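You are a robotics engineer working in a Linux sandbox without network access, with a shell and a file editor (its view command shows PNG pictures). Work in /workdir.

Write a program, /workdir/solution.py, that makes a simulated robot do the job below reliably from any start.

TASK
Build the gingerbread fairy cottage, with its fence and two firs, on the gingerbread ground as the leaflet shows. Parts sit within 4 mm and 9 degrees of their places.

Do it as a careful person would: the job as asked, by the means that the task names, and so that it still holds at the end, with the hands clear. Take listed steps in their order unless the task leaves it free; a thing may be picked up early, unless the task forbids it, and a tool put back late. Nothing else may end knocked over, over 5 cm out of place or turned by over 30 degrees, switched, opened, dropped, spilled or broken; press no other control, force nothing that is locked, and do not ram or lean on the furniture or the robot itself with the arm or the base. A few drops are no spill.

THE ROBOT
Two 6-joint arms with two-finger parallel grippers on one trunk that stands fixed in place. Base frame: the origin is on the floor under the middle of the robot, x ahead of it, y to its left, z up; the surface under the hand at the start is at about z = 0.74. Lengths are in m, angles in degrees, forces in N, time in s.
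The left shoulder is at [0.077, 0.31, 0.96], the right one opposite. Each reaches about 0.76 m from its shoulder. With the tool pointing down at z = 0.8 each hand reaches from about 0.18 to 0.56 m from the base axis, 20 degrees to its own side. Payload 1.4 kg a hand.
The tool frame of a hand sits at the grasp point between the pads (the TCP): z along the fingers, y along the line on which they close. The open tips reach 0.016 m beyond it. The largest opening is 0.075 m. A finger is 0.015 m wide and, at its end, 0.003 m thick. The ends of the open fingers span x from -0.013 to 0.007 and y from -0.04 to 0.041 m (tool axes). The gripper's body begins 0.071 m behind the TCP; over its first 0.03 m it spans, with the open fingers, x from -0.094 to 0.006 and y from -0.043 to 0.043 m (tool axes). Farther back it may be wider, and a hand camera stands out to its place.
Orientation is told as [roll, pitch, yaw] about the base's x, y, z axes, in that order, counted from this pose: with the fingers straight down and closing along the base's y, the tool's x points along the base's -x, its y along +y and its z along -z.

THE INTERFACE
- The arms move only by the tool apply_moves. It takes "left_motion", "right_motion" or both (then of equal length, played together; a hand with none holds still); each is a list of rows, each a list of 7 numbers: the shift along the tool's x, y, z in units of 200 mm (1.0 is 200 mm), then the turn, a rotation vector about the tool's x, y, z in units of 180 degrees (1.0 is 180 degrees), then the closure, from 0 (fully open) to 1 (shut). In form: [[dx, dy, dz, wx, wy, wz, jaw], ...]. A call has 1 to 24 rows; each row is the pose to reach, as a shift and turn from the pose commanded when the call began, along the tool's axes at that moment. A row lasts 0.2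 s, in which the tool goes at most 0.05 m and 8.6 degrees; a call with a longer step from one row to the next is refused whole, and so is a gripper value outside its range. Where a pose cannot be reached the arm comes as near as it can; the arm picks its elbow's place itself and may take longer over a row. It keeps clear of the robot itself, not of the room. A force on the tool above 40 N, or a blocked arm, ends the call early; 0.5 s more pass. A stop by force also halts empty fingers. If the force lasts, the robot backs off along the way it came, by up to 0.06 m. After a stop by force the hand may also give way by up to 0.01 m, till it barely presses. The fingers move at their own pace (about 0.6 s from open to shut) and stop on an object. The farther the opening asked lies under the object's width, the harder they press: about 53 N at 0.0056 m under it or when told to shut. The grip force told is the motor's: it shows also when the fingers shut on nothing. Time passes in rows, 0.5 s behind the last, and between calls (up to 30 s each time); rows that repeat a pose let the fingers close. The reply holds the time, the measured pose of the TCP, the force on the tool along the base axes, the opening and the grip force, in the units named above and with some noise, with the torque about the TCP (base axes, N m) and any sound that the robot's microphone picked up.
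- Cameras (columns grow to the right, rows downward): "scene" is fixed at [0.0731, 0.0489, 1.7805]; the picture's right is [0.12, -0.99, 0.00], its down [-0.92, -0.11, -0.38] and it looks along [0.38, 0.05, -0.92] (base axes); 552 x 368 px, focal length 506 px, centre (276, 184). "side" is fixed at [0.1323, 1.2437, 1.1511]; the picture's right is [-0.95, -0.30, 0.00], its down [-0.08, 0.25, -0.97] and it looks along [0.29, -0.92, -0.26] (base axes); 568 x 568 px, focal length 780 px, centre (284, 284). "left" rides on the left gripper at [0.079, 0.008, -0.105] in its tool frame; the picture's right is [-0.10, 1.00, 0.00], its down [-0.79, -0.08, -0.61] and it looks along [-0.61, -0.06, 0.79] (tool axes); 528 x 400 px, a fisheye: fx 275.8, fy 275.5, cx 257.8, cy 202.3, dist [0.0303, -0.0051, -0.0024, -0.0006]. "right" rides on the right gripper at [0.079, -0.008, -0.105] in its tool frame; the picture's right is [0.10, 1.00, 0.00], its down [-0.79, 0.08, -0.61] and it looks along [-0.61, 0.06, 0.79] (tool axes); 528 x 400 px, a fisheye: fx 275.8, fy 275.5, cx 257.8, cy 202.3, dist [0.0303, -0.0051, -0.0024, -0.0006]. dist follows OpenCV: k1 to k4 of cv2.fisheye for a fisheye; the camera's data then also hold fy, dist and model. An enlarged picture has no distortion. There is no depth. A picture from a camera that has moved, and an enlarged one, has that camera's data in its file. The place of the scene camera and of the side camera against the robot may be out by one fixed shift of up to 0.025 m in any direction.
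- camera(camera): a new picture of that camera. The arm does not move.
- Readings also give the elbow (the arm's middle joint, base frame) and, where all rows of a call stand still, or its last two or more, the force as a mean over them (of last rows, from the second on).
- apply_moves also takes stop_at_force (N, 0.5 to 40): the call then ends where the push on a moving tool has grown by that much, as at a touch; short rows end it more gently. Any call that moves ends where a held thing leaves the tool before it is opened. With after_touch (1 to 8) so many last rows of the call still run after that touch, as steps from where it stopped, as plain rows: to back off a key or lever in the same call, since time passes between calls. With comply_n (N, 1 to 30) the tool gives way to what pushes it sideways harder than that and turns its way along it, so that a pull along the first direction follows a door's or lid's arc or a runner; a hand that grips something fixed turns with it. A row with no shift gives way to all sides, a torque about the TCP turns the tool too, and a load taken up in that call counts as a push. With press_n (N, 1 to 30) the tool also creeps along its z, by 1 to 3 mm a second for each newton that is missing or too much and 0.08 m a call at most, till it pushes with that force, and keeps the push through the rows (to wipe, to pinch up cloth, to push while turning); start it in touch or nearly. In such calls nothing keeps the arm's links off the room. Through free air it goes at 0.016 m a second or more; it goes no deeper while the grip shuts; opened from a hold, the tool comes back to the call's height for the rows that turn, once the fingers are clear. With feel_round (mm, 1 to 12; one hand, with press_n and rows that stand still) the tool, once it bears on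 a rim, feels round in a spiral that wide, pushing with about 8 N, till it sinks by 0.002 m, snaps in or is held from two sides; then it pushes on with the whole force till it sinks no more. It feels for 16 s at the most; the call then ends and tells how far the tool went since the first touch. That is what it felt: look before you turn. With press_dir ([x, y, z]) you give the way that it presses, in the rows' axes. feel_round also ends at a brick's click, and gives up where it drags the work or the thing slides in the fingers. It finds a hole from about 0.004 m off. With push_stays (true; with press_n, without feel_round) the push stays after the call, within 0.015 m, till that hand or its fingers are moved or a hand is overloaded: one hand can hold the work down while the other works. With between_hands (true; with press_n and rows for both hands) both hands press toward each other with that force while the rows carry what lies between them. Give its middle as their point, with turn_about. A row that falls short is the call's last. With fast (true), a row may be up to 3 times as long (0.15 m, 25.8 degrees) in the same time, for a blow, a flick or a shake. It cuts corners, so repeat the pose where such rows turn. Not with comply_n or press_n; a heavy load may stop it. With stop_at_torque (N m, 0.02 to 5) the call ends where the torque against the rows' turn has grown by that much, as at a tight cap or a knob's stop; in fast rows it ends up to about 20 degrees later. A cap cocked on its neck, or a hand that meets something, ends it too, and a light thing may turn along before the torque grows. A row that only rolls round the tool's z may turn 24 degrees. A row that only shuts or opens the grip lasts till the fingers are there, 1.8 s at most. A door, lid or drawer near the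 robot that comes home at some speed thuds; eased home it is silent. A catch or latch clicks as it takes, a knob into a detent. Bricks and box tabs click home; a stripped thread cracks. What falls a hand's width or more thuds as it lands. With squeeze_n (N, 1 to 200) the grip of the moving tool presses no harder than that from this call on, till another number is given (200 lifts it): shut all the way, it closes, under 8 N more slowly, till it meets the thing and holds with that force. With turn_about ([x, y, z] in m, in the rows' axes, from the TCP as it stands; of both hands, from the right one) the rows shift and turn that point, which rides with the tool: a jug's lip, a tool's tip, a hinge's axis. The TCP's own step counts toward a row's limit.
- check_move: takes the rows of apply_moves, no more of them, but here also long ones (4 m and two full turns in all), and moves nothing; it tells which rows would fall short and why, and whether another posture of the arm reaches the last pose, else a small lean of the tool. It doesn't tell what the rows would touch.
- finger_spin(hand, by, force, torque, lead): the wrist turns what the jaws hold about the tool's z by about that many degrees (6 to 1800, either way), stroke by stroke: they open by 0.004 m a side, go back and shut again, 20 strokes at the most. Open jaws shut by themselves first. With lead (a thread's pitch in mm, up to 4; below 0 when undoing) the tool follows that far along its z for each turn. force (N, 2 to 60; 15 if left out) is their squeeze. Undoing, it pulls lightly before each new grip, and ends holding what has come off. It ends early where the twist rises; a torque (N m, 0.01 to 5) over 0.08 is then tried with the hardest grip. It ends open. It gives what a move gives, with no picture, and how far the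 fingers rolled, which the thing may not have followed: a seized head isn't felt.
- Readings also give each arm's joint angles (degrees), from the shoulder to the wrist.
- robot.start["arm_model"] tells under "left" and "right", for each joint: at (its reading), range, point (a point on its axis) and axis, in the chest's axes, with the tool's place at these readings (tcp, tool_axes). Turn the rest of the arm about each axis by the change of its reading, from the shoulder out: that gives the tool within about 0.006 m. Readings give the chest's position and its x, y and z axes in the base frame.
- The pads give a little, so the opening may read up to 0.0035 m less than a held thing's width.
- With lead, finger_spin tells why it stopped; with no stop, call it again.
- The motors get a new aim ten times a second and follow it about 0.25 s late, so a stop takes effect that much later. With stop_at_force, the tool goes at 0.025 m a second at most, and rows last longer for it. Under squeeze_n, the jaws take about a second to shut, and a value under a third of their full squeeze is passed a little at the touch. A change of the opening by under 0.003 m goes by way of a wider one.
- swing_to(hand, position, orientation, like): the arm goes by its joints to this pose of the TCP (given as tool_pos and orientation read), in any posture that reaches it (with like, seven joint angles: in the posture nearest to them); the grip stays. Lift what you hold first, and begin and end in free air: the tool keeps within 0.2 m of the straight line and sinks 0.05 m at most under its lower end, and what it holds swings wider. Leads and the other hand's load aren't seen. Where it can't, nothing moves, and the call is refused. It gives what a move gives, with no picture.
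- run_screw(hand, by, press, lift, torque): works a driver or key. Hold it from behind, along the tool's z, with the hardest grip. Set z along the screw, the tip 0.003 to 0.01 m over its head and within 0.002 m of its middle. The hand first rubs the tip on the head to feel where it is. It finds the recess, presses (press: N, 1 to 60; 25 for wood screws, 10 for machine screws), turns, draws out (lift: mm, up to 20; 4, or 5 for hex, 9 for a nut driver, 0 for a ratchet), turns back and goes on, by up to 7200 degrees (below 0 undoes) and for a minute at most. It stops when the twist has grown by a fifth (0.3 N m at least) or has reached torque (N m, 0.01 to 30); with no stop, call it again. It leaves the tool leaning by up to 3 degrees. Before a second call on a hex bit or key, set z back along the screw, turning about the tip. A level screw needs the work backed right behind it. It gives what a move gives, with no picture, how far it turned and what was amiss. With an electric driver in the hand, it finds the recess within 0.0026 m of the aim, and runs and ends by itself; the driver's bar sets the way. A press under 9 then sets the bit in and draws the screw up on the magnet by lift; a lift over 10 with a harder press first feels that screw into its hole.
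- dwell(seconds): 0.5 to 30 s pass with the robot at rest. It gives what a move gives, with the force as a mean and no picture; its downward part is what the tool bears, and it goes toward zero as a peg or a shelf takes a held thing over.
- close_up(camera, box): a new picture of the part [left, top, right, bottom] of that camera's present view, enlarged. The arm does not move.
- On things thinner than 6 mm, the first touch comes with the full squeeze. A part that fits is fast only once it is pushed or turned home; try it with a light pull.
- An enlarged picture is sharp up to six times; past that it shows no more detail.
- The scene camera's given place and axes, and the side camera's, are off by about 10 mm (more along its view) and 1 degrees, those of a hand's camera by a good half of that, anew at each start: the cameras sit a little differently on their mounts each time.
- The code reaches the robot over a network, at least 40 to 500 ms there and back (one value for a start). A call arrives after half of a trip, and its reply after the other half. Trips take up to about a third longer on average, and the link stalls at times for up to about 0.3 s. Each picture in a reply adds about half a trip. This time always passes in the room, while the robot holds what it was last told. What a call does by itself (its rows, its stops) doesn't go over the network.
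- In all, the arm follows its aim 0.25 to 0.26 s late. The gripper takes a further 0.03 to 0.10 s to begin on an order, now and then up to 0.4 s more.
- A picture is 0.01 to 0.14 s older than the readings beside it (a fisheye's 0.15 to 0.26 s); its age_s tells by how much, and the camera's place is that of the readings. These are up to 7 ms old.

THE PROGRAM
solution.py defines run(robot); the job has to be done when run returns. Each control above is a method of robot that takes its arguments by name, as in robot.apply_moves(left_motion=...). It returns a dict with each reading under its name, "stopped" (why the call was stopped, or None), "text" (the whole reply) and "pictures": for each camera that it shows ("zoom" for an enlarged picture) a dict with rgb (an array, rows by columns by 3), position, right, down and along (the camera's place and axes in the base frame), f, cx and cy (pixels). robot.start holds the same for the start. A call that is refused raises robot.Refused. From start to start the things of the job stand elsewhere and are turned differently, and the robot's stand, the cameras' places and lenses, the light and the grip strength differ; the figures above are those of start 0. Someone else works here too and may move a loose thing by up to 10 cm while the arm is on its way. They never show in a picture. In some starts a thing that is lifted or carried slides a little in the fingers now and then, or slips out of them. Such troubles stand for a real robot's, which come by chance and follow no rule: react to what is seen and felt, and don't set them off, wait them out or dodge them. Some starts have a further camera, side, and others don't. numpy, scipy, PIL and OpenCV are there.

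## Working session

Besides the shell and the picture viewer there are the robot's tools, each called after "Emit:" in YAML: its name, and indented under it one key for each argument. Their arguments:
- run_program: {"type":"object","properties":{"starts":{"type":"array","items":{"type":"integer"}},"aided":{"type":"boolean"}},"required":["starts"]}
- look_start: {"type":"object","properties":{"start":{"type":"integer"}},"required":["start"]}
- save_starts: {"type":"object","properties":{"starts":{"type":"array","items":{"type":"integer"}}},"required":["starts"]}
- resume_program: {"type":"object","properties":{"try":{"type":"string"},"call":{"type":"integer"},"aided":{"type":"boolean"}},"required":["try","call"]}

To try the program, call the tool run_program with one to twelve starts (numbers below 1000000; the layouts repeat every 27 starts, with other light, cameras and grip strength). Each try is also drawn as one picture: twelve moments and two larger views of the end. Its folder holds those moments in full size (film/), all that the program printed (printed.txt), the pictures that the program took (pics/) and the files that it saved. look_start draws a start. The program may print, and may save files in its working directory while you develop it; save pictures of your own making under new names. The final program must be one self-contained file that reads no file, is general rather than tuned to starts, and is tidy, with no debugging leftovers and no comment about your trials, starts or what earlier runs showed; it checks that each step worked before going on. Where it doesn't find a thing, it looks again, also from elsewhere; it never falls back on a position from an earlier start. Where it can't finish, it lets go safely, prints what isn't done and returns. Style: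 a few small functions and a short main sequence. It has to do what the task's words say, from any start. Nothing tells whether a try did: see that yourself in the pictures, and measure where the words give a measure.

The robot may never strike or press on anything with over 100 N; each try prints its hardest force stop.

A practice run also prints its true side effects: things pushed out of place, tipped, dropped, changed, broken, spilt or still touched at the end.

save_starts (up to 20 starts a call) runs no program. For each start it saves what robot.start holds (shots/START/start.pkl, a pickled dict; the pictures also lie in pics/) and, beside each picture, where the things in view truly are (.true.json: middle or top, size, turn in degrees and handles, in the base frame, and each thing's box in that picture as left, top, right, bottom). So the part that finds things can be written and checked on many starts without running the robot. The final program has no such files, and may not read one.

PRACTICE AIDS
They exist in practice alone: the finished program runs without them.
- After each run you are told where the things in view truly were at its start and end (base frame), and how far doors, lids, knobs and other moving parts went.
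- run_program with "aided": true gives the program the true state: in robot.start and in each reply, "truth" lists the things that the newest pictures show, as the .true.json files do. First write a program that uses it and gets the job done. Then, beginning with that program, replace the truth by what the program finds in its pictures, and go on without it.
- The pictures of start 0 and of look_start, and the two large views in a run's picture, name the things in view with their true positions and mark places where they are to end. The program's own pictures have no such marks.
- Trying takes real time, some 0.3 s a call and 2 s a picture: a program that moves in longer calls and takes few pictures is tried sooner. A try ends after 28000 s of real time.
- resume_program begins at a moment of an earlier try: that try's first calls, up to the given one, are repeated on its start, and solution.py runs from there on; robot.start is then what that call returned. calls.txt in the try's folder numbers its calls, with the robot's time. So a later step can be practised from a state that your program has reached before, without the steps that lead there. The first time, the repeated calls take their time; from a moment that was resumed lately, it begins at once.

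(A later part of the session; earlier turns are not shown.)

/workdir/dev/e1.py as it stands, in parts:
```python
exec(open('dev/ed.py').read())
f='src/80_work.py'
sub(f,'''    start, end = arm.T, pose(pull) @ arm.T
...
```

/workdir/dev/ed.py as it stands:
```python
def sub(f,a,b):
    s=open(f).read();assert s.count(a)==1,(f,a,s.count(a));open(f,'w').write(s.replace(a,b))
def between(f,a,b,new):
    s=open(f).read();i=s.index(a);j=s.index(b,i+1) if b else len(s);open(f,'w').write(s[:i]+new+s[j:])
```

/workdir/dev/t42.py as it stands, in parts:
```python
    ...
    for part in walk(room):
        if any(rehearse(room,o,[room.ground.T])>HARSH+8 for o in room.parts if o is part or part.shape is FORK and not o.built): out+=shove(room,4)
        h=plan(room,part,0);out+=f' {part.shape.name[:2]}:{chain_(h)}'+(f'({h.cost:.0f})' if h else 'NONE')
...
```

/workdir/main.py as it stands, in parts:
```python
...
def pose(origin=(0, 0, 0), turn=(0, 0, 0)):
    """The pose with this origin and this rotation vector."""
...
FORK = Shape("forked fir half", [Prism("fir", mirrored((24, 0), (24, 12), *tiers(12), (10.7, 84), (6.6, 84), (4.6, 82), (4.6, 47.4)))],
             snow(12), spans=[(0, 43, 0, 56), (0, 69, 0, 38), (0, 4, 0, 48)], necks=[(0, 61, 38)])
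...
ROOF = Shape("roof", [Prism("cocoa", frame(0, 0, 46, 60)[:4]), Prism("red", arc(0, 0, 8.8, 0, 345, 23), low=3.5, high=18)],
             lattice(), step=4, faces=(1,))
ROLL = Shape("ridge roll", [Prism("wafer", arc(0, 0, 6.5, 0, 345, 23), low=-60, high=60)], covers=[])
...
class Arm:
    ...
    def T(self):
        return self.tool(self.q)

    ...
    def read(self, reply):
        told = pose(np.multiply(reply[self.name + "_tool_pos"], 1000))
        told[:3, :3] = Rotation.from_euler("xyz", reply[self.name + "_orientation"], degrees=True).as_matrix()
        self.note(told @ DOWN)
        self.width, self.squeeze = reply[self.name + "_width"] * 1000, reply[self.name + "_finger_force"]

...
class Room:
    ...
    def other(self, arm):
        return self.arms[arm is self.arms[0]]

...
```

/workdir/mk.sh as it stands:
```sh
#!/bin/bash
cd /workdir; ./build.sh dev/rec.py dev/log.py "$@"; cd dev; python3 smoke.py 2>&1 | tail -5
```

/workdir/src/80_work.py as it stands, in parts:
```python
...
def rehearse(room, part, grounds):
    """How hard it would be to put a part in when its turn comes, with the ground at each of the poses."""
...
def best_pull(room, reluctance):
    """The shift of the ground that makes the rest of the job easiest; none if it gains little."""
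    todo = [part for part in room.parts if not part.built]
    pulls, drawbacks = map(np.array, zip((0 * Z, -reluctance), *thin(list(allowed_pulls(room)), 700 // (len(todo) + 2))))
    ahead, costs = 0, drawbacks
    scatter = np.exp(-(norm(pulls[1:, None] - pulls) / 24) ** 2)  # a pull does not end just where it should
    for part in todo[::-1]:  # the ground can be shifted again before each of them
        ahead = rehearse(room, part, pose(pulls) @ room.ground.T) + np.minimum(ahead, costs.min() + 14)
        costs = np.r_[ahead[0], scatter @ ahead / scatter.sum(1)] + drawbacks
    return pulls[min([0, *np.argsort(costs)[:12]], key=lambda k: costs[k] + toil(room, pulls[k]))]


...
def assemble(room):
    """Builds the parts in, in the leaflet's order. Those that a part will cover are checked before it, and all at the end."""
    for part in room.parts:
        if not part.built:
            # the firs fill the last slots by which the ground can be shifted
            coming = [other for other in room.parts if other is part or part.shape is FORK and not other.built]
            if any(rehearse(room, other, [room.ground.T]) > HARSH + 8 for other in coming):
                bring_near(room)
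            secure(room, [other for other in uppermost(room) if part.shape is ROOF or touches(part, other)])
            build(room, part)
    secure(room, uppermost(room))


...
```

```bash
cd /workdir && cat > /tmp/e3.py <<'EOF'
exec(open('dev/ed.py').read())
f='src/80_work.py'
sub(f,'''    for part in todo[::-1]:  # the ground can be shifted again before each of them
        ahead = rehearse(room, part, pose(pulls) @ room.ground.T) + np.minimum(ahead, costs.min() + 14)
''','''    again = 14 + np.maximum(388 - room.ground.T[0, 3] - pulls[:, 0], 0) / 1.5  # close to the trunk it is hard to shift it again
    for part in todo[::-1]:
        ahead = rehearse(room, part, pose(pulls) @ room.ground.T) + np.minimum(ahead, costs.min() + again)
''')
EOF
python3 /tmp/e3.py; ./mk.sh; cd dev; python3 t42.py 2 6 0 & python3 t42.py 15 19 3; wait
```

```text
end t=47 calls=17 cpu=1 built=0 
15 G[442  42] yaw -175 <26s to[375  82] toil0 > do:L31(1) wi:L31(1) wa:L7(7) wa:L7(7) fe:R7(6) do:NONE perch8 ro:L18(6) ro:L18(1) ri:R13(4) <9s to[455 102] toil3 > fo:R38(1) fo:R38(1) po:R38(2) po:R38(2)
2 G[537 172] yaw -176 <24s to[359  92] toil0 > do:L31(1) wi:L31(3) wa:L7(7) wa:L7(7) fe:R7(7) do:NONE perch7 ro:L18(3) ro:L18(2) ri:R13(5) <7s to[359  92] toil0 > fo:R38(1) <6s to[359  92] toil0 > fo:R38(1) <5s to[459  72] toil56 > po:R38(2) po:R38(1)
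6 G[402  57] yaw -165 <23s to[395 117] toil0 > do:L31(1) wi:L31(1) wa:L7(7) wa:L7(7) fe:R7(6) do:L7(8) ro:NONE perchinf ro:L18(1) ri:L13(3) fo:R38(1) fo:R38(1) po:L7R56L7(83) perch2 po:R38(1)
19 G[525  88] yaw -178 <16s to[365  88] toil1 > do:L31(1) wi:L31(3) wa:L7(7) wa:L7(7) fe:R7(6) do:NONE perch7 ro:L18(4) ro:L18(1) ri:R13(3) <7s to[365  88] toil0 > fo:R38(1) <5s to[365  88] toil0 > fo:R38(1) <5s to[465  48] toil56 > po:R38(1) po:R38(1)
0 G[470  77] yaw -9 <16s to[335  37] toil0 > do:L31(1) wi:L31(2) wa:L7(7) wa:L7(6) fe:R7(5) do:R7(8) ro:L18(3) ro:L18(2) ri:R13(3) fo:R38(1) fo:R38(1) po:NONE perch4 po:R38(2)
3 G[470 125] yaw 11 <18s to[335  45] toil0 > do:L31(1) wi:L31(2) wa:L7(7) wa:L7(6) fe:R7(5) do:R7(8) ro:L18(2) ro:L18(3) ri:R13(8) fo:R38(2) fo:R38(1) po:NONE perch3 po:R38(2)
```

```bash
cd /workdir && cat > /tmp/e4.py <<'EOF'
exec(open('dev/ed.py').read())
f='src/80_work.py'
sub(f,'''            # the firs fill the last slots by which the ground can be shifted
            coming = [other for other in room.parts if other is part or part.shape is FORK and not other.built]
''','''            hinders = part.shape in (ROOF, ROLL, FORK)  # with these in, a finger hardly gets to where it can shift the ground
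            coming = [other for other in room.parts if other is part or hinders and not other.built]
''')
sub('dev/t42.py','part.shape is FORK','part.shape in (ROOF,ROLL,FORK)')
EOF
python3 /tmp/e4.py; ./mk.sh; cd dev; python3 t42.py 2 & python3 t42.py 19; wait
```

```text
end t=47 calls=17 cpu=1 built=0 
19 G[525  88] yaw -178 <17s to[365  88] toil1 > do:L31(1) wi:L31(3) wa:L7(7) wa:L7(7) fe:R7(6) do:NONE perch7 <16s to[365  88] toil0 > ro:L18(4) <13s to[465  48] toil6 > ro:L18(1) ri:R13(5) fo:R38(1) fo:R38(1) po:R38(1) po:R38(1)
2 G[537 172] yaw -176 <23s to[359  92] toil0 > do:L31(1) wi:L31(3) wa:L7(7) wa:L7(7) fe:R7(7) do:NONE perch7 <14s to[359  92] toil0 > ro:L18(3) <12s to[459 152] toil9 > ro:L18(1) ri:L13(5) fo:R38(2) fo:R38(1) po:R56(5) po:R38(1)
```

Emit:
run_program:
  starts: [164,181,188,155,142,146,148,157]

```text
start 164: the program ran to its end; ended at 1432 s after 670 calls; force stops 0; side effects: none; picture: runs/053_start164/film.png
truly, at the start (base frame, m): gingerbread ground middle [0.537, 0.172, 0.751], turned -176.0 degrees; doorway gable middle [0.605, 0.404, 0.811], turned -95.0 degrees; window gable middle [0.655, 0.399, 0.811], turned -95.0 degrees; cottage door middle [0.486, -0.133, 0.775], turned -82.0 degrees; cottage fence middle [0.5, -0.229, 0.771], turned -82.0 degrees; cottage wall middle [0.501, 0.412, 0.776], turned -95.0 degrees; forked fir half middle [0.537, -0.136, 0.788], turned -82.0 degrees; pointed fir half middle [0.586, -0.128, 0.792], turned -82.0 degrees; cottage wall middle [0.551, 0.408, 0.776], turned -95.0 degrees; forked fir half middle [0.552, -0.239, 0.788], turned -82.0 degrees; pointed fir half middle [0.601, -0.231, 0.792], turned -82.0 degrees; cottage roof middle [0.437, 0.607,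 0.76], turned -98.0 degrees; cottage roof middle [0.376, 0.447, 0.76], turned -15.0 degrees; wafer ridge roll middle [0.604, -0.014, 0.746], turned -81.0 degrees; marble roof board middle [0.388, 0.47, 0.744], turned -90.0 degrees; moss brownie middle [0.438, -0.38, 0.758], turned -90.0 degrees
truly, at the end (base frame, m): gingerbread ground middle [0.457, 0.108, 0.751], turned -178.0 degrees; doorway gable middle [0.512, 0.124, 0.815], turned -178.0 degrees; window gable middle [0.515, 0.042, 0.815], turned -178.0 degrees; cottage door middle [0.532, 0.15, 0.779], turned 92.0 degrees; cottage fence middle [0.454, 0.188, 0.775], turned -178.0 degrees; cottage wall middle [0.555, 0.085, 0.792], turned 92.0 degrees; forked fir half middle [0.359, 0.151, 0.792], turned 2.0 degrees; pointed fir half middle [0.359, 0.151, 0.808], turned -88.0 degrees; cottage wall middle [0.471, 0.082, 0.792], turned 92.0 degrees; forked fir half middle [0.364, 0.054, 0.792], turned 2.0 degrees; pointed fir half middle [0.365, 0.054, 0.808], turned -88.0 degrees; cottage roof middle [0.471, 0.081, 0.855], turned -178.0 degrees; cottage roof middle [0.556, 0.084, 0.855], turned 2.0 degrees; wafer ridge roll middle [0.513, 0.085, 0.887], turned -178.0 degrees; marble roof board middle [0.388, 0.47, 0.744], turned -90.0 degrees; moss brownie middle [0.438, -0.38, 0.758], turned -90.0 degrees
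truly, parts that move: green brownie box right front ear turns from 90 (shut) to 0 (open) degrees: -0 at the start, -0 to -0 on the way, -0 at the end
the left arm is at the end of its reach; trying again
end t=1432 calls=670 cpu=185 built=13

start 181: the program ran to its end; ended at 1580 s after 750 calls; force stops 0; side effects: none; picture: runs/053_start181/film.png
truly, at the start (base frame, m): gingerbread ground middle [0.525, 0.088, 0.751], turned -178.0 degrees; doorway gable middle [0.619, 0.328, 0.811], turned -106.0 degrees; window gable middle [0.667, 0.315, 0.811], turned -106.0 degrees; cottage door middle [0.492, -0.213, 0.775], turned -91.0 degrees; cottage fence middle [0.491, -0.31, 0.771], turned -91.0 degrees; cottage wall middle [0.518, 0.357, 0.776], turned -106.0 degrees; forked fir half middle [0.542, -0.224, 0.788], turned -91.0 degrees; pointed fir half middle [0.592, -0.224, 0.792], turned -91.0 degrees; cottage wall middle [0.567, 0.343, 0.776], turned -106.0 degrees; forked fir half middle [0.541, -0.328, 0.788], turned -91.0 degrees; pointed fir half middle [0.591, -0.328, 0.792], turned -91.0 degrees; cottage roof middle [0.391, 0.445, 0.76], turned -3.0 degrees; cottage roof middle [0.383, 0.296, 0.76], turned -3.0 degrees; wafer ridge roll middle [0.553, -0.104, 0.746], turned 113.0 degrees; marble roof board middle [0.387, 0.37, 0.744], turned -93.0 degrees; moss brownie middle [0.438, -0.48, 0.758], turned -90.0 degrees
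truly, at the end (base frame, m): gingerbread ground middle [0.473, 0.101, 0.751], turned 173.0 degrees; doorway gable middle [0.529, 0.11, 0.815], turned 173.0 degrees; window gable middle [0.52, 0.029, 0.815], turned 173.0 degrees; cottage door middle [0.553, 0.132, 0.779], turned 83.0 degrees; cottage fence middle [0.481, 0.181, 0.775], turned 173.0 degrees; cottage wall middle [0.565, 0.065, 0.792], turned 84.0 degrees; forked fir half middle [0.382, 0.158, 0.792], turned -7.0 degrees; pointed fir half middle [0.381, 0.158, 0.808], turned -96.0 degrees; cottage wall middle [0.482, 0.074, 0.792], turned 84.0 degrees; forked fir half middle [0.372, 0.06, 0.792], turned -7.0 degrees; pointed fir half middle [0.372, 0.06, 0.808], turned -97.0 degrees; cottage roof middle [0.483, 0.078, 0.855], turned -6.0 degrees; cottage roof middle [0.566, 0.063, 0.855], turned -6.0 degrees; wafer ridge roll middle [0.525, 0.071, 0.887], turned 174.0 degrees; moss brownie middle [0.438, -0.48, 0.758], turned -90.0 degrees; marble roof board middle [0.387, 0.372, 0.744], turned -93.0 degrees
the door does not go in; trying again
the left arm was stopped: left hand out of reach, approached as far as the arm can; trying again
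end t=1580 calls=750 cpu=212 built=13

start 188: the program ran to its end; ended at 1707 s after 845 calls; force stops 0; side effects: hut ridge broken; picture: runs/053_start188/film.png
truly, at the start (base frame, m): gingerbread ground middle [0.462, 0.018, 0.751], turned -177.0 degrees; doorway gable middle [0.569, 0.319, 0.811], turned -90.0 degrees; window gable middle [0.619, 0.319, 0.811], turned -90.0 degrees; cottage door middle [0.474, -0.208, 0.775], turned -72.0 degrees; cottage fence middle [0.504, -0.3, 0.771], turned -72.0 degrees; cottage wall middle [0.464, 0.319, 0.776], turned -90.0 degrees; forked fir half middle [0.524, -0.202, 0.788], turned -72.0 degrees; pointed fir half middle [0.572, -0.187, 0.792], turned -72.0 degrees; cottage wall middle [0.514, 0.319, 0.776], turned -90.0 degrees; forked fir half middle [0.556, -0.301, 0.788], turned -72.0 degrees; pointed fir half middle [0.604, -0.285, 0.792], turned -72.0 degrees; cottage roof middle [0.333, 0.471, 0.76], turned 141.0 degrees; cottage roof middle [0.335, 0.277, 0.76], turned -4.0 degrees; wafer ridge roll middle [0.331, -0.299, 0.754], turned 120.0 degrees; marble roof board middle [0.34, 0.352, 0.744], turned -94.0 degrees; moss brownie middle [0.388, -0.48, 0.758], turned -90.0 degrees
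truly, at the end (base frame, m): gingerbread ground middle [0.47, 0.056, 0.751], turned 179.0 degrees; doorway gable middle [0.525, 0.072, 0.815], turned 179.0 degrees; window gable middle [0.525, -0.008, 0.815], turned 179.0 degrees; cottage door middle [0.546, 0.097, 0.779], turned -91.0 degrees; cottage fence middle [0.471, 0.137, 0.775], turned -1.0 degrees; cottage wall middle [0.566, 0.03, 0.792], turned 90.0 degrees; forked fir half middle [0.373, 0.103, 0.792], turned -1.0 degrees; pointed fir half middle [0.373, 0.103, 0.808], turned -91.0 degrees; cottage wall middle [0.482, 0.032, 0.792], turned 90.0 degrees; forked fir half middle [0.374, 0.007, 0.792], turned -1.0 degrees; pointed fir half middle [0.373, 0.007, 0.808], turned -91.0 degrees; cottage roof middle [0.567, 0.032, 0.856], turned 0.0 degrees; cottage roof middle [0.482, 0.044, 0.856], turned 0.0 degrees; wafer ridge roll middle [0.525, 0.029, 0.884], turned -180.0 degrees; moss brownie middle [0.388, -0.48, 0.758], turned -90.0 degrees; marble roof board middle [0.34, 0.352, 0.744], turned -94.0 degrees
the ground does not come along; trying again
the ridge roll slipped out of the right hand; trying again
the ridge roll slipped out of the right hand; trying again
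the fingers missed the ridge roll; trying again
the ridge roll does not go in; trying again
the fingers missed the ridge roll; trying again
end t=1707 calls=845 cpu=287 built=13

start 155: the program ran to its end; ended at 1339 s after 655 calls; force stops 0; side effects: none; picture: runs/053_start155/film.png
truly, at the start (base frame, m): gingerbread ground middle [0.414, 0.021, 0.751], turned 8.0 degrees; doorway gable middle [0.498, 0.273, 0.811], turned -83.0 degrees; window gable middle [0.548, 0.279, 0.811], turned -83.0 degrees; cottage door middle [0.387, -0.252, 0.775], turned -65.0 degrees; cottage fence middle [0.429, -0.34, 0.771], turned -65.0 degrees; cottage wall middle [0.394, 0.259, 0.776], turned -83.0 degrees; forked fir half middle [0.437, -0.24, 0.788], turned -65.0 degrees; pointed fir half middle [0.482, -0.218, 0.792], turned -65.0 degrees; cottage wall middle [0.444, 0.266, 0.776], turned -83.0 degrees; forked fir half middle [0.481, -0.334, 0.788], turned -65.0 degrees; pointed fir half middle [0.526, -0.312, 0.792], turned -65.0 degrees; cottage roof middle [0.338, 0.473, 0.759], turned -96.0 degrees; cottage roof middle [0.288, 0.245, 0.76], turned 0.0 degrees; wafer ridge roll middle [0.231, -0.227, 0.746], turned 25.0 degrees; marble roof board middle [0.288, 0.32, 0.744], turned -90.0 degrees; moss brownie middle [0.338, -0.53, 0.758], turned -90.0 degrees
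truly, at the end (base frame, m): gingerbread ground middle [0.328, -0.045, 0.751], turned 8.0 degrees; doorway gable middle [0.275, -0.067, 0.815], turned -172.0 degrees; window gable middle [0.264, 0.012, 0.815], turned -172.0 degrees; cottage door middle [0.259, -0.095, 0.779], turned 98.0 degrees; cottage fence middle [0.338, -0.123, 0.775], turned 8.0 degrees; cottage wall middle [0.31, -0.022, 0.792], turned -82.0 degrees; forked fir half middle [0.416, 0.02, 0.792], turned 8.0 degrees; pointed fir half middle [0.416, 0.02, 0.808], turned -82.0 degrees; cottage wall middle [0.228, -0.033, 0.792], turned -82.0 degrees; forked fir half middle [0.432, -0.076, 0.792], turned 8.0 degrees; pointed fir half middle [0.432, -0.076, 0.808], turned -82.0 degrees; cottage roof middle [0.227, -0.035, 0.855], turned 8.0 degrees; cottage roof middle [0.311, -0.022, 0.855], turned 8.0 degrees; wafer ridge roll middle [0.269, -0.027, 0.887], turned -172.0 degrees; moss brownie middle [0.338, -0.53, 0.758], turned -90.0 degrees; marble roof board middle [0.288, 0.32, 0.744], turned -90.0 degrees
the window gable slipped out of the left hand; trying again
the right arm was stopped: stopped in row 1 (left hand): the held thing left the tool; the commanded pose is now the measured one; trying again
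end t=1339 calls=655 cpu=135 built=13

start 142: the program ran to its end; ended at 1122 s after 576 calls; force stops 0; side effects: none; picture: runs/053_start142/film.png
truly, at the start (base frame, m): gingerbread ground middle [0.495, 0.099, 0.751], turned -95.0 degrees; doorway gable middle [0.568, 0.428, 0.811], turned -88.0 degrees; window gable middle [0.617, 0.429, 0.811], turned -88.0 degrees; cottage door middle [0.458, -0.128, 0.775], turned -90.0 degrees; cottage fence middle [0.458, -0.225, 0.771], turned -90.0 degrees; cottage wall middle [0.463, 0.424, 0.776], turned -88.0 degrees; forked fir half middle [0.508, -0.138, 0.788], turned -90.0 degrees; pointed fir half middle [0.558, -0.138, 0.792], turned -90.0 degrees; cottage wall middle [0.513, 0.426, 0.776], turned -88.0 degrees; forked fir half middle [0.508, -0.242, 0.788], turned -90.0 degrees; pointed fir half middle [0.558, -0.242, 0.792], turned -90.0 degrees; cottage roof middle [0.328, 0.52, 0.76], turned 133.0 degrees; cottage roof middle [0.344, 0.354, 0.76], turned 4.0 degrees; wafer ridge roll middle [0.648, -0.346, 0.746], turned 123.0 degrees; marble wafer board middle [0.348, -0.18, 0.748], turned -90.0 degrees; fir drying rack middle [0.508, -0.19, 0.749], turned -90.0 degrees
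truly, at the end (base frame, m): gingerbread ground middle [0.495, 0.099, 0.751], turned -95.0 degrees; doorway gable middle [0.485, 0.156, 0.815], turned -95.0 degrees; window gable middle [0.566, 0.148, 0.815], turned -95.0 degrees; cottage door middle [0.462, 0.178, 0.779], turned -5.0 degrees; cottage fence middle [0.416, 0.106, 0.775], turned -95.0 degrees; cottage wall middle [0.522, 0.11, 0.792], turned 175.0 degrees; forked fir half middle [0.442, 0.005, 0.792], turned -95.0 degrees; pointed fir half middle [0.443, 0.005, 0.808], turned -5.0 degrees; cottage wall middle [0.529, 0.193, 0.792], turned 175.0 degrees; forked fir half middle [0.539, 0.001, 0.792], turned -95.0 degrees; pointed fir half middle [0.539, 0.0, 0.808], turned -5.0 degrees; cottage roof middle [0.521, 0.11, 0.855], turned 84.0 degrees; cottage roof middle [0.531, 0.194, 0.855], turned -96.0 degrees; wafer ridge roll middle [0.524, 0.152, 0.887], turned 84.0 degrees; marble roof board middle [0.338, 0.428, 0.744], turned -86.0 degrees; moss brownie middle [0.388, -0.43, 0.758], turned -90.0 degrees
end t=1122 calls=576 cpu=100 built=13

start 146: the program ran to its end; ended at 1201 s after 644 calls; force stops 0; side effects: none; picture: runs/053_start146/film.png
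truly, at the start (base frame, m): gingerbread ground middle [0.402, 0.006, 0.751], turned -91.0 degrees; doorway gable middle [0.424, 0.318, 0.811], turned -87.0 degrees; window gable middle [0.474, 0.321, 0.811], turned -87.0 degrees; cottage door middle [0.346, -0.229, 0.775], turned -91.0 degrees; cottage fence middle [0.344, -0.326, 0.771], turned -91.0 degrees; cottage wall middle [0.32, 0.312, 0.776], turned -87.0 degrees; forked fir half middle [0.396, -0.24, 0.788], turned -91.0 degrees; pointed fir half middle [0.446, -0.241, 0.792], turned -91.0 degrees; cottage wall middle [0.37, 0.315, 0.776], turned -87.0 degrees; forked fir half middle [0.394, -0.344, 0.788], turned -91.0 degrees; pointed fir half middle [0.444, -0.345, 0.792], turned -91.0 degrees; cottage roof middle [0.219, 0.42, 0.76], turned -1.0 degrees; cottage roof middle [0.216, 0.27, 0.76], turned -1.0 degrees; wafer ridge roll middle [0.665, -0.317, 0.746], turned -179.0 degrees; fir drying rack middle [0.395, -0.292, 0.749], turned -91.0 degrees; marble wafer board middle [0.248, -0.28, 0.748], turned -90.0 degrees
truly, at the end (base frame, m): gingerbread ground middle [0.358, 0.038, 0.751], turned -94.0 degrees; doorway gable middle [0.347, 0.095, 0.815], turned -94.0 degrees; window gable middle [0.427, 0.089, 0.815], turned -94.0 degrees; cottage door middle [0.323, 0.117, 0.779], turned -5.0 degrees; cottage fence middle [0.278, 0.044, 0.775], turned 86.0 degrees; cottage wall middle [0.384, 0.051, 0.792], turned 176.0 degrees; forked fir half middle [0.306, -0.056, 0.792], turned -94.0 degrees; pointed fir half middle [0.306, -0.055, 0.808], turned -4.0 degrees; cottage wall middle [0.39, 0.132, 0.792], turned 176.0 degrees; forked fir half middle [0.403, -0.06, 0.792], turned -94.0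 degrees; pointed fir half middle [0.403, -0.06, 0.808], turned -4.0 degrees; cottage roof middle [0.39, 0.134, 0.855], turned -94.0 degrees; cottage roof middle [0.384, 0.05, 0.855], turned -94.0 degrees; wafer ridge roll middle [0.384, 0.092, 0.887], turned -94.0 degrees; moss brownie middle [0.288, -0.53, 0.758], turned -90.0 degrees; marble brownie board middle [0.348, -0.53, 0.744], turned -90.0 degrees
the roof slipped out of the left hand; trying again
end t=1201 calls=644 cpu=125 built=13

start 148: the program ran to its end; ended at 1321 s after 689 calls; force stops 0; side effects: hut ridge broken; picture: runs/053_start148/film.png
truly, at the start (base frame, m): gingerbread ground middle [0.514, 0.094, 0.751], turned -90.0 degrees; doorway gable middle [0.567, 0.422, 0.811], turned -87.0 degrees; window gable middle [0.617, 0.425, 0.811], turned -87.0 degrees; cottage door middle [0.452, -0.169, 0.775], turned -78.0 degrees; cottage fence middle [0.472, -0.264, 0.771], turned -78.0 degrees; cottage wall middle [0.463, 0.417, 0.776], turned -87.0 degrees; forked fir half middle [0.503, -0.168, 0.788], turned -78.0 degrees; pointed fir half middle [0.552, -0.158, 0.792], turned -78.0 degrees; cottage wall middle [0.513, 0.419, 0.776], turned -87.0 degrees; forked fir half middle [0.524, -0.27, 0.788], turned -78.0 degrees; pointed fir half middle [0.573, -0.26, 0.792], turned -78.0 degrees; cottage roof middle [0.338, 0.515, 0.76], turned 1.0 degrees; cottage roof middle [0.346, 0.344, 0.76], turned 6.0 degrees; wafer ridge roll middle [0.306, 0.001, 0.746], turned -151.0 degrees; marble roof board middle [0.339, 0.419, 0.744], turned -84.0 degrees; moss brownie middle [0.388, -0.43, 0.758], turned -90.0 degrees
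truly, at the end (base frame, m): gingerbread ground middle [0.41, 0.083, 0.751], turned -91.0 degrees; doorway gable middle [0.396, 0.138, 0.815], turned -91.0 degrees; window gable middle [0.478, 0.136, 0.815], turned -91.0 degrees; cottage door middle [0.37, 0.16, 0.779], turned -1.0 degrees; cottage fence middle [0.33, 0.085, 0.775], turned 89.0 degrees; cottage wall middle [0.436, 0.095, 0.792], turned 179.0 degrees; forked fir half middle [0.364, -0.014, 0.792], turned -90.0 degrees; pointed fir half middle [0.462, -0.011, 0.808], turned -1.0 degrees; cottage wall middle [0.438, 0.179, 0.792], turned 179.0 degrees; forked fir half middle [0.461, -0.012, 0.792], turned -91.0 degrees; pointed fir half middle [0.365, -0.013, 0.808], turned 0.0 degrees; cottage roof middle [0.436, 0.094, 0.855], turned -92.0 degrees; cottage roof middle [0.439, 0.179, 0.855], turned -92.0 degrees; wafer ridge roll middle [0.435, 0.137, 0.886], turned -92.0 degrees; moss brownie middle [0.388, -0.43, 0.758], turned -90.0 degrees; marble roof board middle [0.339, 0.419, 0.744], turned -84.0 degrees
truly, parts that move: green brownie box right front ear turns from 90 (shut) to 0 (open) degrees: -0 at the start, -0 to -0 on the way, -0 at the end
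the ridge roll slipped out of the right hand; trying again
something is in the way of the fingers at the window gable; trying again
the roof slipped out of the left hand; trying again
the ridge roll slipped out of the left hand; trying again
the ridge roll has moved; trying again
the ridge roll slipped out of the left hand; trying again
end t=1321 calls=689 cpu=151 built=13

start 157: the program ran to its end; ended at 1227 s after 547 calls; force stops 0; side effects: none; picture: runs/053_start157/film.png
truly, at the start (base frame, m): gingerbread ground middle [0.446, 0.055, 0.751], turned -92.0 degrees; doorway gable middle [0.521, 0.396, 0.811], turned -87.0 degrees; window gable middle [0.571, 0.399, 0.811], turned -87.0 degrees; cottage door middle [0.418, -0.219, 0.775], turned -86.0 degrees; cottage fence middle [0.425, -0.316, 0.771], turned -86.0 degrees; cottage wall middle [0.417, 0.391, 0.776], turned -87.0 degrees; forked fir half middle [0.469, -0.226, 0.788], turned -86.0 degrees; pointed fir half middle [0.519, -0.222, 0.792], turned -86.0 degrees; cottage wall middle [0.467, 0.393, 0.776], turned -87.0 degrees; forked fir half middle [0.476, -0.329, 0.788], turned -86.0 degrees; pointed fir half middle [0.526, -0.326, 0.792], turned -86.0 degrees; cottage roof middle [0.279, 0.477, 0.76], turned -146.0 degrees; cottage roof middle [0.282, 0.319, 0.76], turned -1.0 degrees; wafer ridge roll middle [0.278, -0.038, 0.746], turned 9.0 degrees; marble wafer board middle [0.298, -0.23, 0.748], turned -90.0 degrees; marble roof board middle [0.283, 0.394, 0.744], turned -91.0 degrees
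truly, at the end (base frame, m): gingerbread ground middle [0.446, 0.055, 0.751], turned -92.0 degrees; doorway gable middle [0.433, 0.111, 0.815], turned -92.0 degrees; window gable middle [0.514, 0.108, 0.815], turned -92.0 degrees; cottage door middle [0.408, 0.133, 0.779], turned 177.0 degrees; cottage fence middle [0.365, 0.059, 0.775], turned 88.0 degrees; cottage wall middle [0.472, 0.068, 0.792], turned 178.0 degrees; forked fir half middle [0.494, -0.041, 0.792], turned -92.0 degrees; pointed fir half middle [0.494, -0.04, 0.808], turned -2.0 degrees; cottage wall middle [0.475, 0.151, 0.792], turned 178.0 degrees; forked fir half middle [0.397, -0.04, 0.792], turned -92.0 degrees; pointed fir half middle [0.397, -0.039, 0.808], turned -2.0 degrees; cottage roof middle [0.471, 0.067, 0.855], turned 88.0 degrees; cottage roof middle [0.475, 0.152, 0.855], turned -92.0 degrees; wafer ridge roll middle [0.475, 0.109, 0.887], turned 88.0 degrees; moss brownie middle [0.338, -0.48, 0.758], turned -90.0 degrees; marble roof board middle [0.283, 0.394, 0.744], turned -91.0 degrees
end t=1227 calls=547 cpu=95 built=13
```

```bash
cd /workdir; cp solution.py dev/solution_053.py; cat lk; ./lk 053_start148 0 2000 'roll|clasp 12|pull|roof' | cut -c1-170 | head -70
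```

```text
#!/bin/bash
# lk run from to [pattern]: key lines of the log
grep -E "${4:-pull|towed|plan|RETRY|STATE built|clasp}" /workdir/runs/$1/log.txt | sed 's/cpu *[0-9]* //; s/  */ /g; s/\[ /[/g; s/ \]/]/g; s/-0\. /0 /g; s/\. / /g' | awk -v a=$2 -v b=$3 '$1>=a && $1<=b' | cut -c1-${5:-130} | uniq -f2
 45 85 pose roof [45] [340.4 516.5 759.7] 2.62 0.76
 47 88 pose roof [45, 47] [339.7 515.8 761.1] 2.55 0.76
 47 88 identify roof True left 8
 47 88 pose roof [45] [349.8 344.6 757.2] 0.96 0.65
 49 91 pose roof [45, 49] [349 344.4 758.9] 1.71 0.73
 49 91 identify roof True left 7
 67 122 pose ridge roll [67] [308.5 0.2 748.4] 1.98 0.78
 69 125 pose ridge roll [67, 69] [307.7 1 746.4] 1.88 0.82
 69 125 identify ridge roll True left 0
 73 130 pull [-102 -20 0.] [517 92.7] -90
 75 162 measure True [75] ridge roll [0.83] moved [-0.5 -0.5 -0.1 -0.7 -0.5 -0.]
 78 168 measure True [75, 78] ridge roll [0.84 0.84] moved [-0.6 -0.7 1 0.7 0.5 0.]
 82 177 clasp 12 -> 11.0 3.0
 86 187 set_down TROUBLE the ridge roll slipped out of the right hand
 86 187 RETRY the ridge roll slipped out of the right hand; trying again
 88 190 pull [-101.8 -20 0.] [516.8 91.2] -90
 114 246 pull [0 0 0.] [411 80.7] -91
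 366 711 measure True [366] roof [0.77] moved [0 1.4 -0.8 0.4 0.1 0.]
 366 711 plan roof left w18 tips [2.7 2.7 9.1] z [0.39 0.39 -0.84] cost 2.5;
 370 720 measure True [366, 370] roof [0.77 0.76] moved [-0.1 0.2 0.1 -0.2 -0.1 0.1]
 380 741 measure True [379, 380] roof [0.5 0.45] moved [-0.5 -0.2 -0.4 -0.4 -0.5 -0.3] ground [0.75 0.72] moved [0.7 1 -0.8 0.1 -0
 385 750 measure True [384, 385] roof [0.45 0.45] moved [0.2 0.2 0.1 0.8 0.7 0.6] ground [0.78 0.64] moved [-0.1 0.2 0.1 0 0 0.1]
 385 750 seated roof True [0.2 0.2 0 0.6 0.7 0.5]
 391 757 measure True [390, 391] roof [0.67 0.7] moved [-1.1 0.2 1.2 -0.2 -0.5 -0.9] ground [0.78 0.66] moved [0.4 -0.2 0.8 0 0 -0
 391 757 seated roof True [-0.7 0.6 0.3 0.4 0.1 -0.4]
 391 757 STATE built roof
 403 787 measure True [403, 401] roof [0.64 0.69] moved [2.7 2 3.5 0 0 0.3] ground [0.7 0.76] moved [4.7 2.1 0.4 0 -0.1 0.1]
 403 787 seated roof True [-0.8 0.5 0.4 0.5 0.2 -0.3]
 403 787 STATE checked roof
 405 790 measure True [405] roof [0.75] moved [0 -1.3 0.4 0 -0.2 0.2]
 405 790 plan roof left w18 tips [0 0 5.5] z [0 0 -1.] cost 0.8;
 408 797 measure True [405, 408] roof [0.76 0.79] moved [0.5 0.4 -0.5 0.2 -0.1 -0.1]
 415 812 carry_in TROUBLE the roof slipped out of the left hand
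 415 812 RETRY the roof slipped out of the left hand; trying again
 419 818 measure True [419] roof [0.73] moved [-0.3 -0.5 -32.1 -0.3 0.3 0.3]
 419 818 plan roof left w18 tips [0 0 5.5] z [0 0 -1.] cost 1.1;
 421 822 measure True [419, 421] roof [0.75 0.79] moved [-0.4 0.9 -0.4 0.1 0.2 -0.4]
 430 841 measure True [429, 430] roof [0.57 0.71] moved [-0.4 0 0.8 0 -0.2 -0.1] ground [0.59 0.65] moved [0.8 -1.2 -1.3 0.1 0 -0.
 434 846 measure True [433, 434] roof [0.65 0.69] moved [0 0 0.1 0.2 0.2 -0.1] ground [0.67 0.64] moved [-0.5 -0.2 -0.1 -0.1 0 -0.
 434 846 seated roof True [-0.3 -0.2 0.7 -0.1 0 -0.3]
 440 852 measure True [439, 440] roof [0.64 0.71] moved [0.6 0.2 0.6 0.2 0 0.3] ground [0.67 0.65] moved [-1 1.1 0 0 0 0.2]
 440 852 seated roof True [-0.5 0.6 0.5 0.4 0 -0.2]
 440 852 STATE built roof
 444 863 measure True [444, 442] roof [0.63 0.79] moved [-1.3 -0.1 -1.7 0.1 0.1 -0.3] ground [0.71 0.72] moved [2.1 -0.1 -0.6 0 -0
 444 863 seated roof True [-0.8 0.7 0.8 0.3 0.1 -0.3]
 444 863 STATE checked roof
 446 866 measure False [446] ridge roll [0.37] moved [0 0 0 0 0 -0.]
 448 869 measure False [448, 446] ridge roll [0.04 0.34] moved [0 0 0 0 0 -0.]
 450 873 measure False [450, 448, 446] ridge roll [0.24 0 0.01] moved [0 0 0 0 0 -0.]
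 452 876 pose ridge roll [452] [340.5 -128.2 806.9] 1.78 0.42
 454 880 pose ridge roll [452, 454] [372 -119.9 755.3] 1.69 0.66
 454 880 identify ridge roll True left 2
 460 891 measure True [460] ridge roll [0.69] moved [0.6 4.2 -2.4 -0.6 0.1 0.]
 460 891 plan ridge roll left w13 tips [0 -2.6 1.8] z [0 -0.97 0.26] cost 2.7;
 463 899 measure True [460, 463] ridge roll [0.7 0.69] moved [1.4 -2.8 -1.3 0.7 0.3 0.]
 470 913 clasp 12 -> 9.8 1.5
 474 919 carry_in TROUBLE the ridge roll slipped out of the left hand
 474 919 RETRY the ridge roll slipped out of the left hand; trying again
 478 928 measure True [478] ridge roll [0.44] moved [-2.3 -3 -0.4 -0.6 -3.1 0.3]
 478 928 plan ridge roll left w13 tips [0 -1 2.9] z [0 -0.87 0.5] cost 3.7;
 481 936 measure True [478, 481] ridge roll [0.76 0.82] moved [-10.8 -43.3 -20.2 10.4 -2.6 0.1]
 481 936 approach TROUBLE the ridge roll has moved
 481 936 carry_in TROUBLE the ridge roll has moved
 481 936 RETRY the ridge roll has moved; trying again
 485 944 measure True [485] ridge roll [0.72] moved [-3.2 -2.2 1.1 -1.4 1.4 -0.2]
 485 944 plan ridge roll left w13 tips [0 -1 2.9] z [0 -0.87 0.5] cost 3.7;
 488 951 measure True [485, 488] ridge roll [0.74 0.74] moved [1.9 -5.2 4.8 -1.5 -0.6 0.1]
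 492 960 clasp 12 -> 10.3 2.2
 495 966 carry_in TROUBLE the ridge roll slipped out of the left hand
 495 966 RETRY the ridge roll slipped out of the left hand; trying again
```

```bash
cd /workdir && ./lk 053_start188 380 2000 'roll|clasp 1[28]|pull|roof|RETRY' | cut -c1-200 | head -90
```

```text
 381 759 RETRY the ground does not come along; trying again
 383 764 pull [72.6 0 0.] [382.4 61.1] 179
 409 818 pull [0 0 0.] [470.5 53.5] 178
 423 862 measure True [423, 421] roof [0.68 0.72] moved [-2 4.3 -0.3 0.3 0.2 0.5] ground [0.51 0.72] moved [0.9 0.8 1.7 0 0 0.4]
 423 862 seated roof False [-0.7 2.9 -1.2 0.3 0.1 0.2]
 425 865 measure True [425, 423, 421] roof [0.65 0.66 0.72] moved [-0.2 -0.4 0.4 0 0.1 0.] ground [0.56 0.54 0.68] moved [0 0.3 -0
 425 865 seated roof False [-1.1 3.1 -0.6 0.1 0.2 0.3]
 425 865 plan roof 
 425 865 pull [0 0 0.] [468.9 53.4] 179
 431 889 measure True [431, 429] roof [0.7 0.71] moved [-0.5 0.7 -0.2 -0.6 0.2 0.3] ground [0.68 0.73] moved [0.9 0.4 0 0.1 -0.1 0
 431 889 seated roof False [-1.4 3.1 -0.4 0 0.2 0.2]
 433 893 measure True [433, 431, 429] roof [0.68 0.7 0.72] moved [0.1 0.2 -0.1 -0.1 -0.1 -0.1] ground [0.62 0.68 0.74] moved [0 0 
 433 893 seated roof False [-1.5 3.3 -0.5 0 0.1 0.]
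 433 893 plan roof 
 433 893 pull [0 0 0.] [469 54.8] 179
 439 918 measure True [439, 437] roof [0.71 0.74] moved [-0.9 3.7 2.6 -0.4 0.2 0.6] ground [0.62 0.62] moved [-1 -3.1 2.1 0.1 0 0.
 439 918 seated roof False [-1.8 2.8 -0.3 0.1 0.2 0.2]
 441 921 measure True [441, 439, 437] roof [0.69 0.71 0.74] moved [0 0 0 0 0 0.] ground [0.72 0.61 0.62] moved [0 0 0.1 0 0 0.]
 441 921 seated roof False [-1.9 2.8 -0.3 0.1 0.2 0.2]
 441 921 plan roof 
 441 921 pull [0 0 0.] [469.2 55.4] 179
 447 947 measure True [447, 445] roof [0.71 0.64] moved [-0.5 2.3 3 -0.3 -0.1 0.] ground [0.59 0.67] moved [-1.5 -1.6 3.4 0.2 0 0.
 447 947 seated roof True [-1.1 2.6 -0.9 0.2 0.1 0.1]
 447 947 STATE checked roof
 449 949 measure True [449] roof [0.81] moved [-0.1 -0.7 -0.5 0.2 0 0.1]
 449 949 plan roof left w18 tips [0 0 5.5] z [0 0 -1.] cost 0.7;
 452 959 measure True [449, 452] roof [0.81 0.81] moved [-0.1 0.8 0.5 -0.2 0 0.]
 456 968 clasp 18 -> 17.8 4.3
 461 977 measure True [460, 461] roof [0.67 0.73] moved [0.8 -0.1 -0.1 -0.1 -0.1 -0.3] ground [0.64 0.56] moved [-0.5 -1 -0.9 0 0 
 466 985 measure True [465, 466] roof [0.65 0.7] moved [0 0 0.8 -0.1 0 -0.6] ground [0.62 0.47] moved [1.2 1.2 -0.6 0 0 -0.]
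 466 985 seated roof False [0.6 1.6 1.5 -0.1 0 -0.8]
 468 988 measure True [468, 465, 466] roof [0.69 0.66 0.7] moved [0.1 0 -0.2 0 0 -0.] ground [0.7 0.63 0.45] moved [0.1 -0.1 0.2 0
 468 988 seated roof True [0.6 1.5 1.1 -0.1 0 -0.8]
 474 994 measure True [473, 474] roof [0.68 0.69] moved [-0.2 -0.5 0.5 -0.1 -0.1 0.7] ground [0.67 0.62] moved [0.2 0.8 0.4 0 0 -0
 474 994 seated roof True [0.3 1.8 1.1 -0.1 -0.1 -0.]
 474 994 STATE built roof
 479 1009 measure True [479, 476] roof [0.57 0.69] moved [-1.6 1 1 0.3 0.2 0.1] ground [0.72 0.7] moved [2.5 -1.1 -0.2 0 -0.1 0.3]
 479 1009 seated roof True [0.4 1.7 0.7 0 0 -0.1]
 479 1009 STATE checked roof
 481 1013 measure True [481] ridge roll [0.81] moved [3.7 -1.2 1 0.2 -0.2 -0.]
 481 1013 plan ridge roll right w13 tips [0 -1 -22.9] z [0 -0.87 -0.5] cost 5.8;
 484 1020 measure True [481, 484] ridge roll [0.8 0.82] moved [-1.5 1.7 -0.7 -0.6 0.3 0.]
 491 1039 clasp 12 -> 12.6 1.5
 494 1045 carry_in TROUBLE the ridge roll slipped out of the right hand
 494 1045 RETRY the ridge roll slipped out of the right hand; trying again
 498 1050 measure True [498] ridge roll [0.84] moved [8.6 -28.1 -18.7 0 -2.6 -0.6]
 498 1050 plan ridge roll right w13 tips [0 -1 -22.9] z [0 -0.87 -0.5] cost 5.8;
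 501 1055 measure True [498, 501] ridge roll [0.84 0.81] moved [0.8 -0.3 -0.7 0.5 -0.2 -0.]
 508 1073 clasp 12 -> 11.7 1.3
 511 1078 carry_in TROUBLE the ridge roll slipped out of the right hand
 511 1078 RETRY the ridge roll slipped out of the right hand; trying again
 515 1084 measure True [515] ridge roll [0.56] moved [-9.3 -1.6 0.2 -6.4 -1 -0.5]
 515 1084 plan ridge roll right w13 tips [0 0.7 -22.8] z [0 -0.71 -0.71] cost 5.4;
 518 1090 measure True [515, 518] ridge roll [0.51 0.49] moved [4.4 -1.5 -3.6 7.2 1.2 0.1]
 527 1109 clasp 12 -> 18.9 0.0
 531 1114 carry_in TROUBLE the fingers missed the ridge roll
 531 1114 RETRY the fingers missed the ridge roll; trying again
 535 1120 measure True [535] ridge roll [0.51] moved [0.6 -19.8 -5.1 -1.2 0 0.]
 535 1120 plan ridge roll right w13 tips [-0.2 -0.9 17.1] z [-0.19 -0.84 -0.5] cost 6.0;
 538 1126 measure True [535, 538] ridge roll [0.54 0.59] moved [-0.5 -0.3 -0.8 0 0.1 0.]
 544 1140 clasp 12 -> 8.7 2.8
 549 1148 measure False [548, 549] ridge roll [0.43 0.02] moved [0 0 0 0 0 0.] ground [0.65 0.59] moved [0 0 0 0 0 -0.]
 551 1153 measure False [551, 548, 549] ridge roll [0.31 0.08 0.06] moved [0 0 0 0 0 0.] ground [0.68 0.62 0.58] moved [0 0 0 0 0 
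 553 1156 measure True [553, 551, 548, 549] ridge roll [0.03 0.43 0.12 0.02] moved [1 3.6 0.3 1.7 0.4 0.3] ground [0.73 0.69 0.57 
 560 1170 measure False [559, 560] ridge roll [0 0.27] moved [0 0 0 0 0 -0.] ground [0.71 0.67] moved [0 0 0 0 0 0.]
 562 1174 measure True [562, 559, 560] ridge roll [0.36 0 0.05] moved [-0.1 0.9 -0.5 0.1 -0.1 0.5] ground [0.73 0.72 0.67] moved [
 562 1174 seated ridge roll False [1.7 7.1 -1 0.4 -0.3 0.]
 564 1177 measure True [564, 562, 559, 560] ridge roll [0.33 0.37 0.26 0.25] moved [0 0 0 0 0 0.5] ground [0.64 0.73 0.74 0.67] mo
 564 1177 seated ridge roll False [1.7 7.1 -1 0.3 -0.2 0.]
 572 1193 measure False [571, 572] ridge roll [0.25 0.02] moved [0 0 0 0 0 0.] ground [0.64 0.65] moved [0 0 0 0 0 0.]
 574 1197 measure False [574, 571, 572] ridge roll [0.23 0.31 0.02] moved [0 0 0 0 0 0.] ground [0.73 0.64 0.65] moved [0 0 0 0 0 
 576 1200 measure True [576, 574, 571, 572] ridge roll [0.23 0.26 0.35 0.22] moved [-0.2 0.5 0.4 0.1 0.1 0.4] ground [0.62 0.72 0.
 576 1200 seated ridge roll False [5.1 3.2 0.5 0.1 -0.3 0.]
 585 1218 measure False [584, 585] ridge roll [0.41 0.01] moved [0 0 0 0 0 -0.] ground [0.59 0.63] moved [0 0 0 0 0 -0.]
 587 1223 measure True [587, 584, 585] ridge roll [0.07 0.41 0.02] moved [0.6 -1.2 -0.1 -0.4 0 -0.1] ground [0.71 0.59 0.62] moved
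 595 1238 measure False [594, 595] ridge roll [0.15 0.26] moved [0 0 0 0 0 0.] ground [0.72 0.61] moved [0 0 0 0 0 -0.]
 597 1242 measure True [597, 594, 595] ridge roll [0.35 0.07 0.] moved [0.1 0.3 -0.2 -0.1 0.1 -0.3] ground [0.63 0.73 0.61] moved 
 605 1258 measure False [604, 605] ridge roll [0.39 0.01] moved [0 0 0 0 0 -0.] ground [0.65 0.6] moved [0 0 0 0 0 -0.]
 607 1264 measure True [607, 604, 605] ridge roll [0.25 0.37 0.19] moved [-0.6 0.5 0.2 -0.1 -0.3 0.1] ground [0.68 0.65 0.6] moved
 615 1280 measure False [614, 615] ridge roll [0.61 0.02] moved [0 0 0 0 0 0.] ground [0.69 0.59] moved [0 0 0 0 0 0.]
 617 1284 measure True [617, 614, 615] ridge roll [0.16 0.3 0.02] moved [0.1 -0.1 -0.1 0.1 -0.1 -0.2] ground [0.75 0.69 0.6] moved
 623 1300 carry_in TROUBLE the ridge roll does not go in
 623 1300 RETRY the ridge roll does not go in; trying again
 625 1304 plan ridge roll 
 635 1325 measure True [635] ridge roll [0.44] moved [0.8 -4.1 0.3 0 -0.6 13.2]
 635 1325 plan ridge roll right w13 tips [0 -1 -17.1] z [0 -0.87 0.5] cost 5.1;
 639 1336 measure True [635, 639] ridge roll [0.44 0.65] moved [-1.8 0.5 1.5 -0.7 0.3 -0.]
 648 1354 clasp 12 -> 18.5 0.1
 652 1360 carry_in TROUBLE the fingers missed the ridge roll
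 652 1360 RETRY the fingers missed the ridge roll; trying again
```

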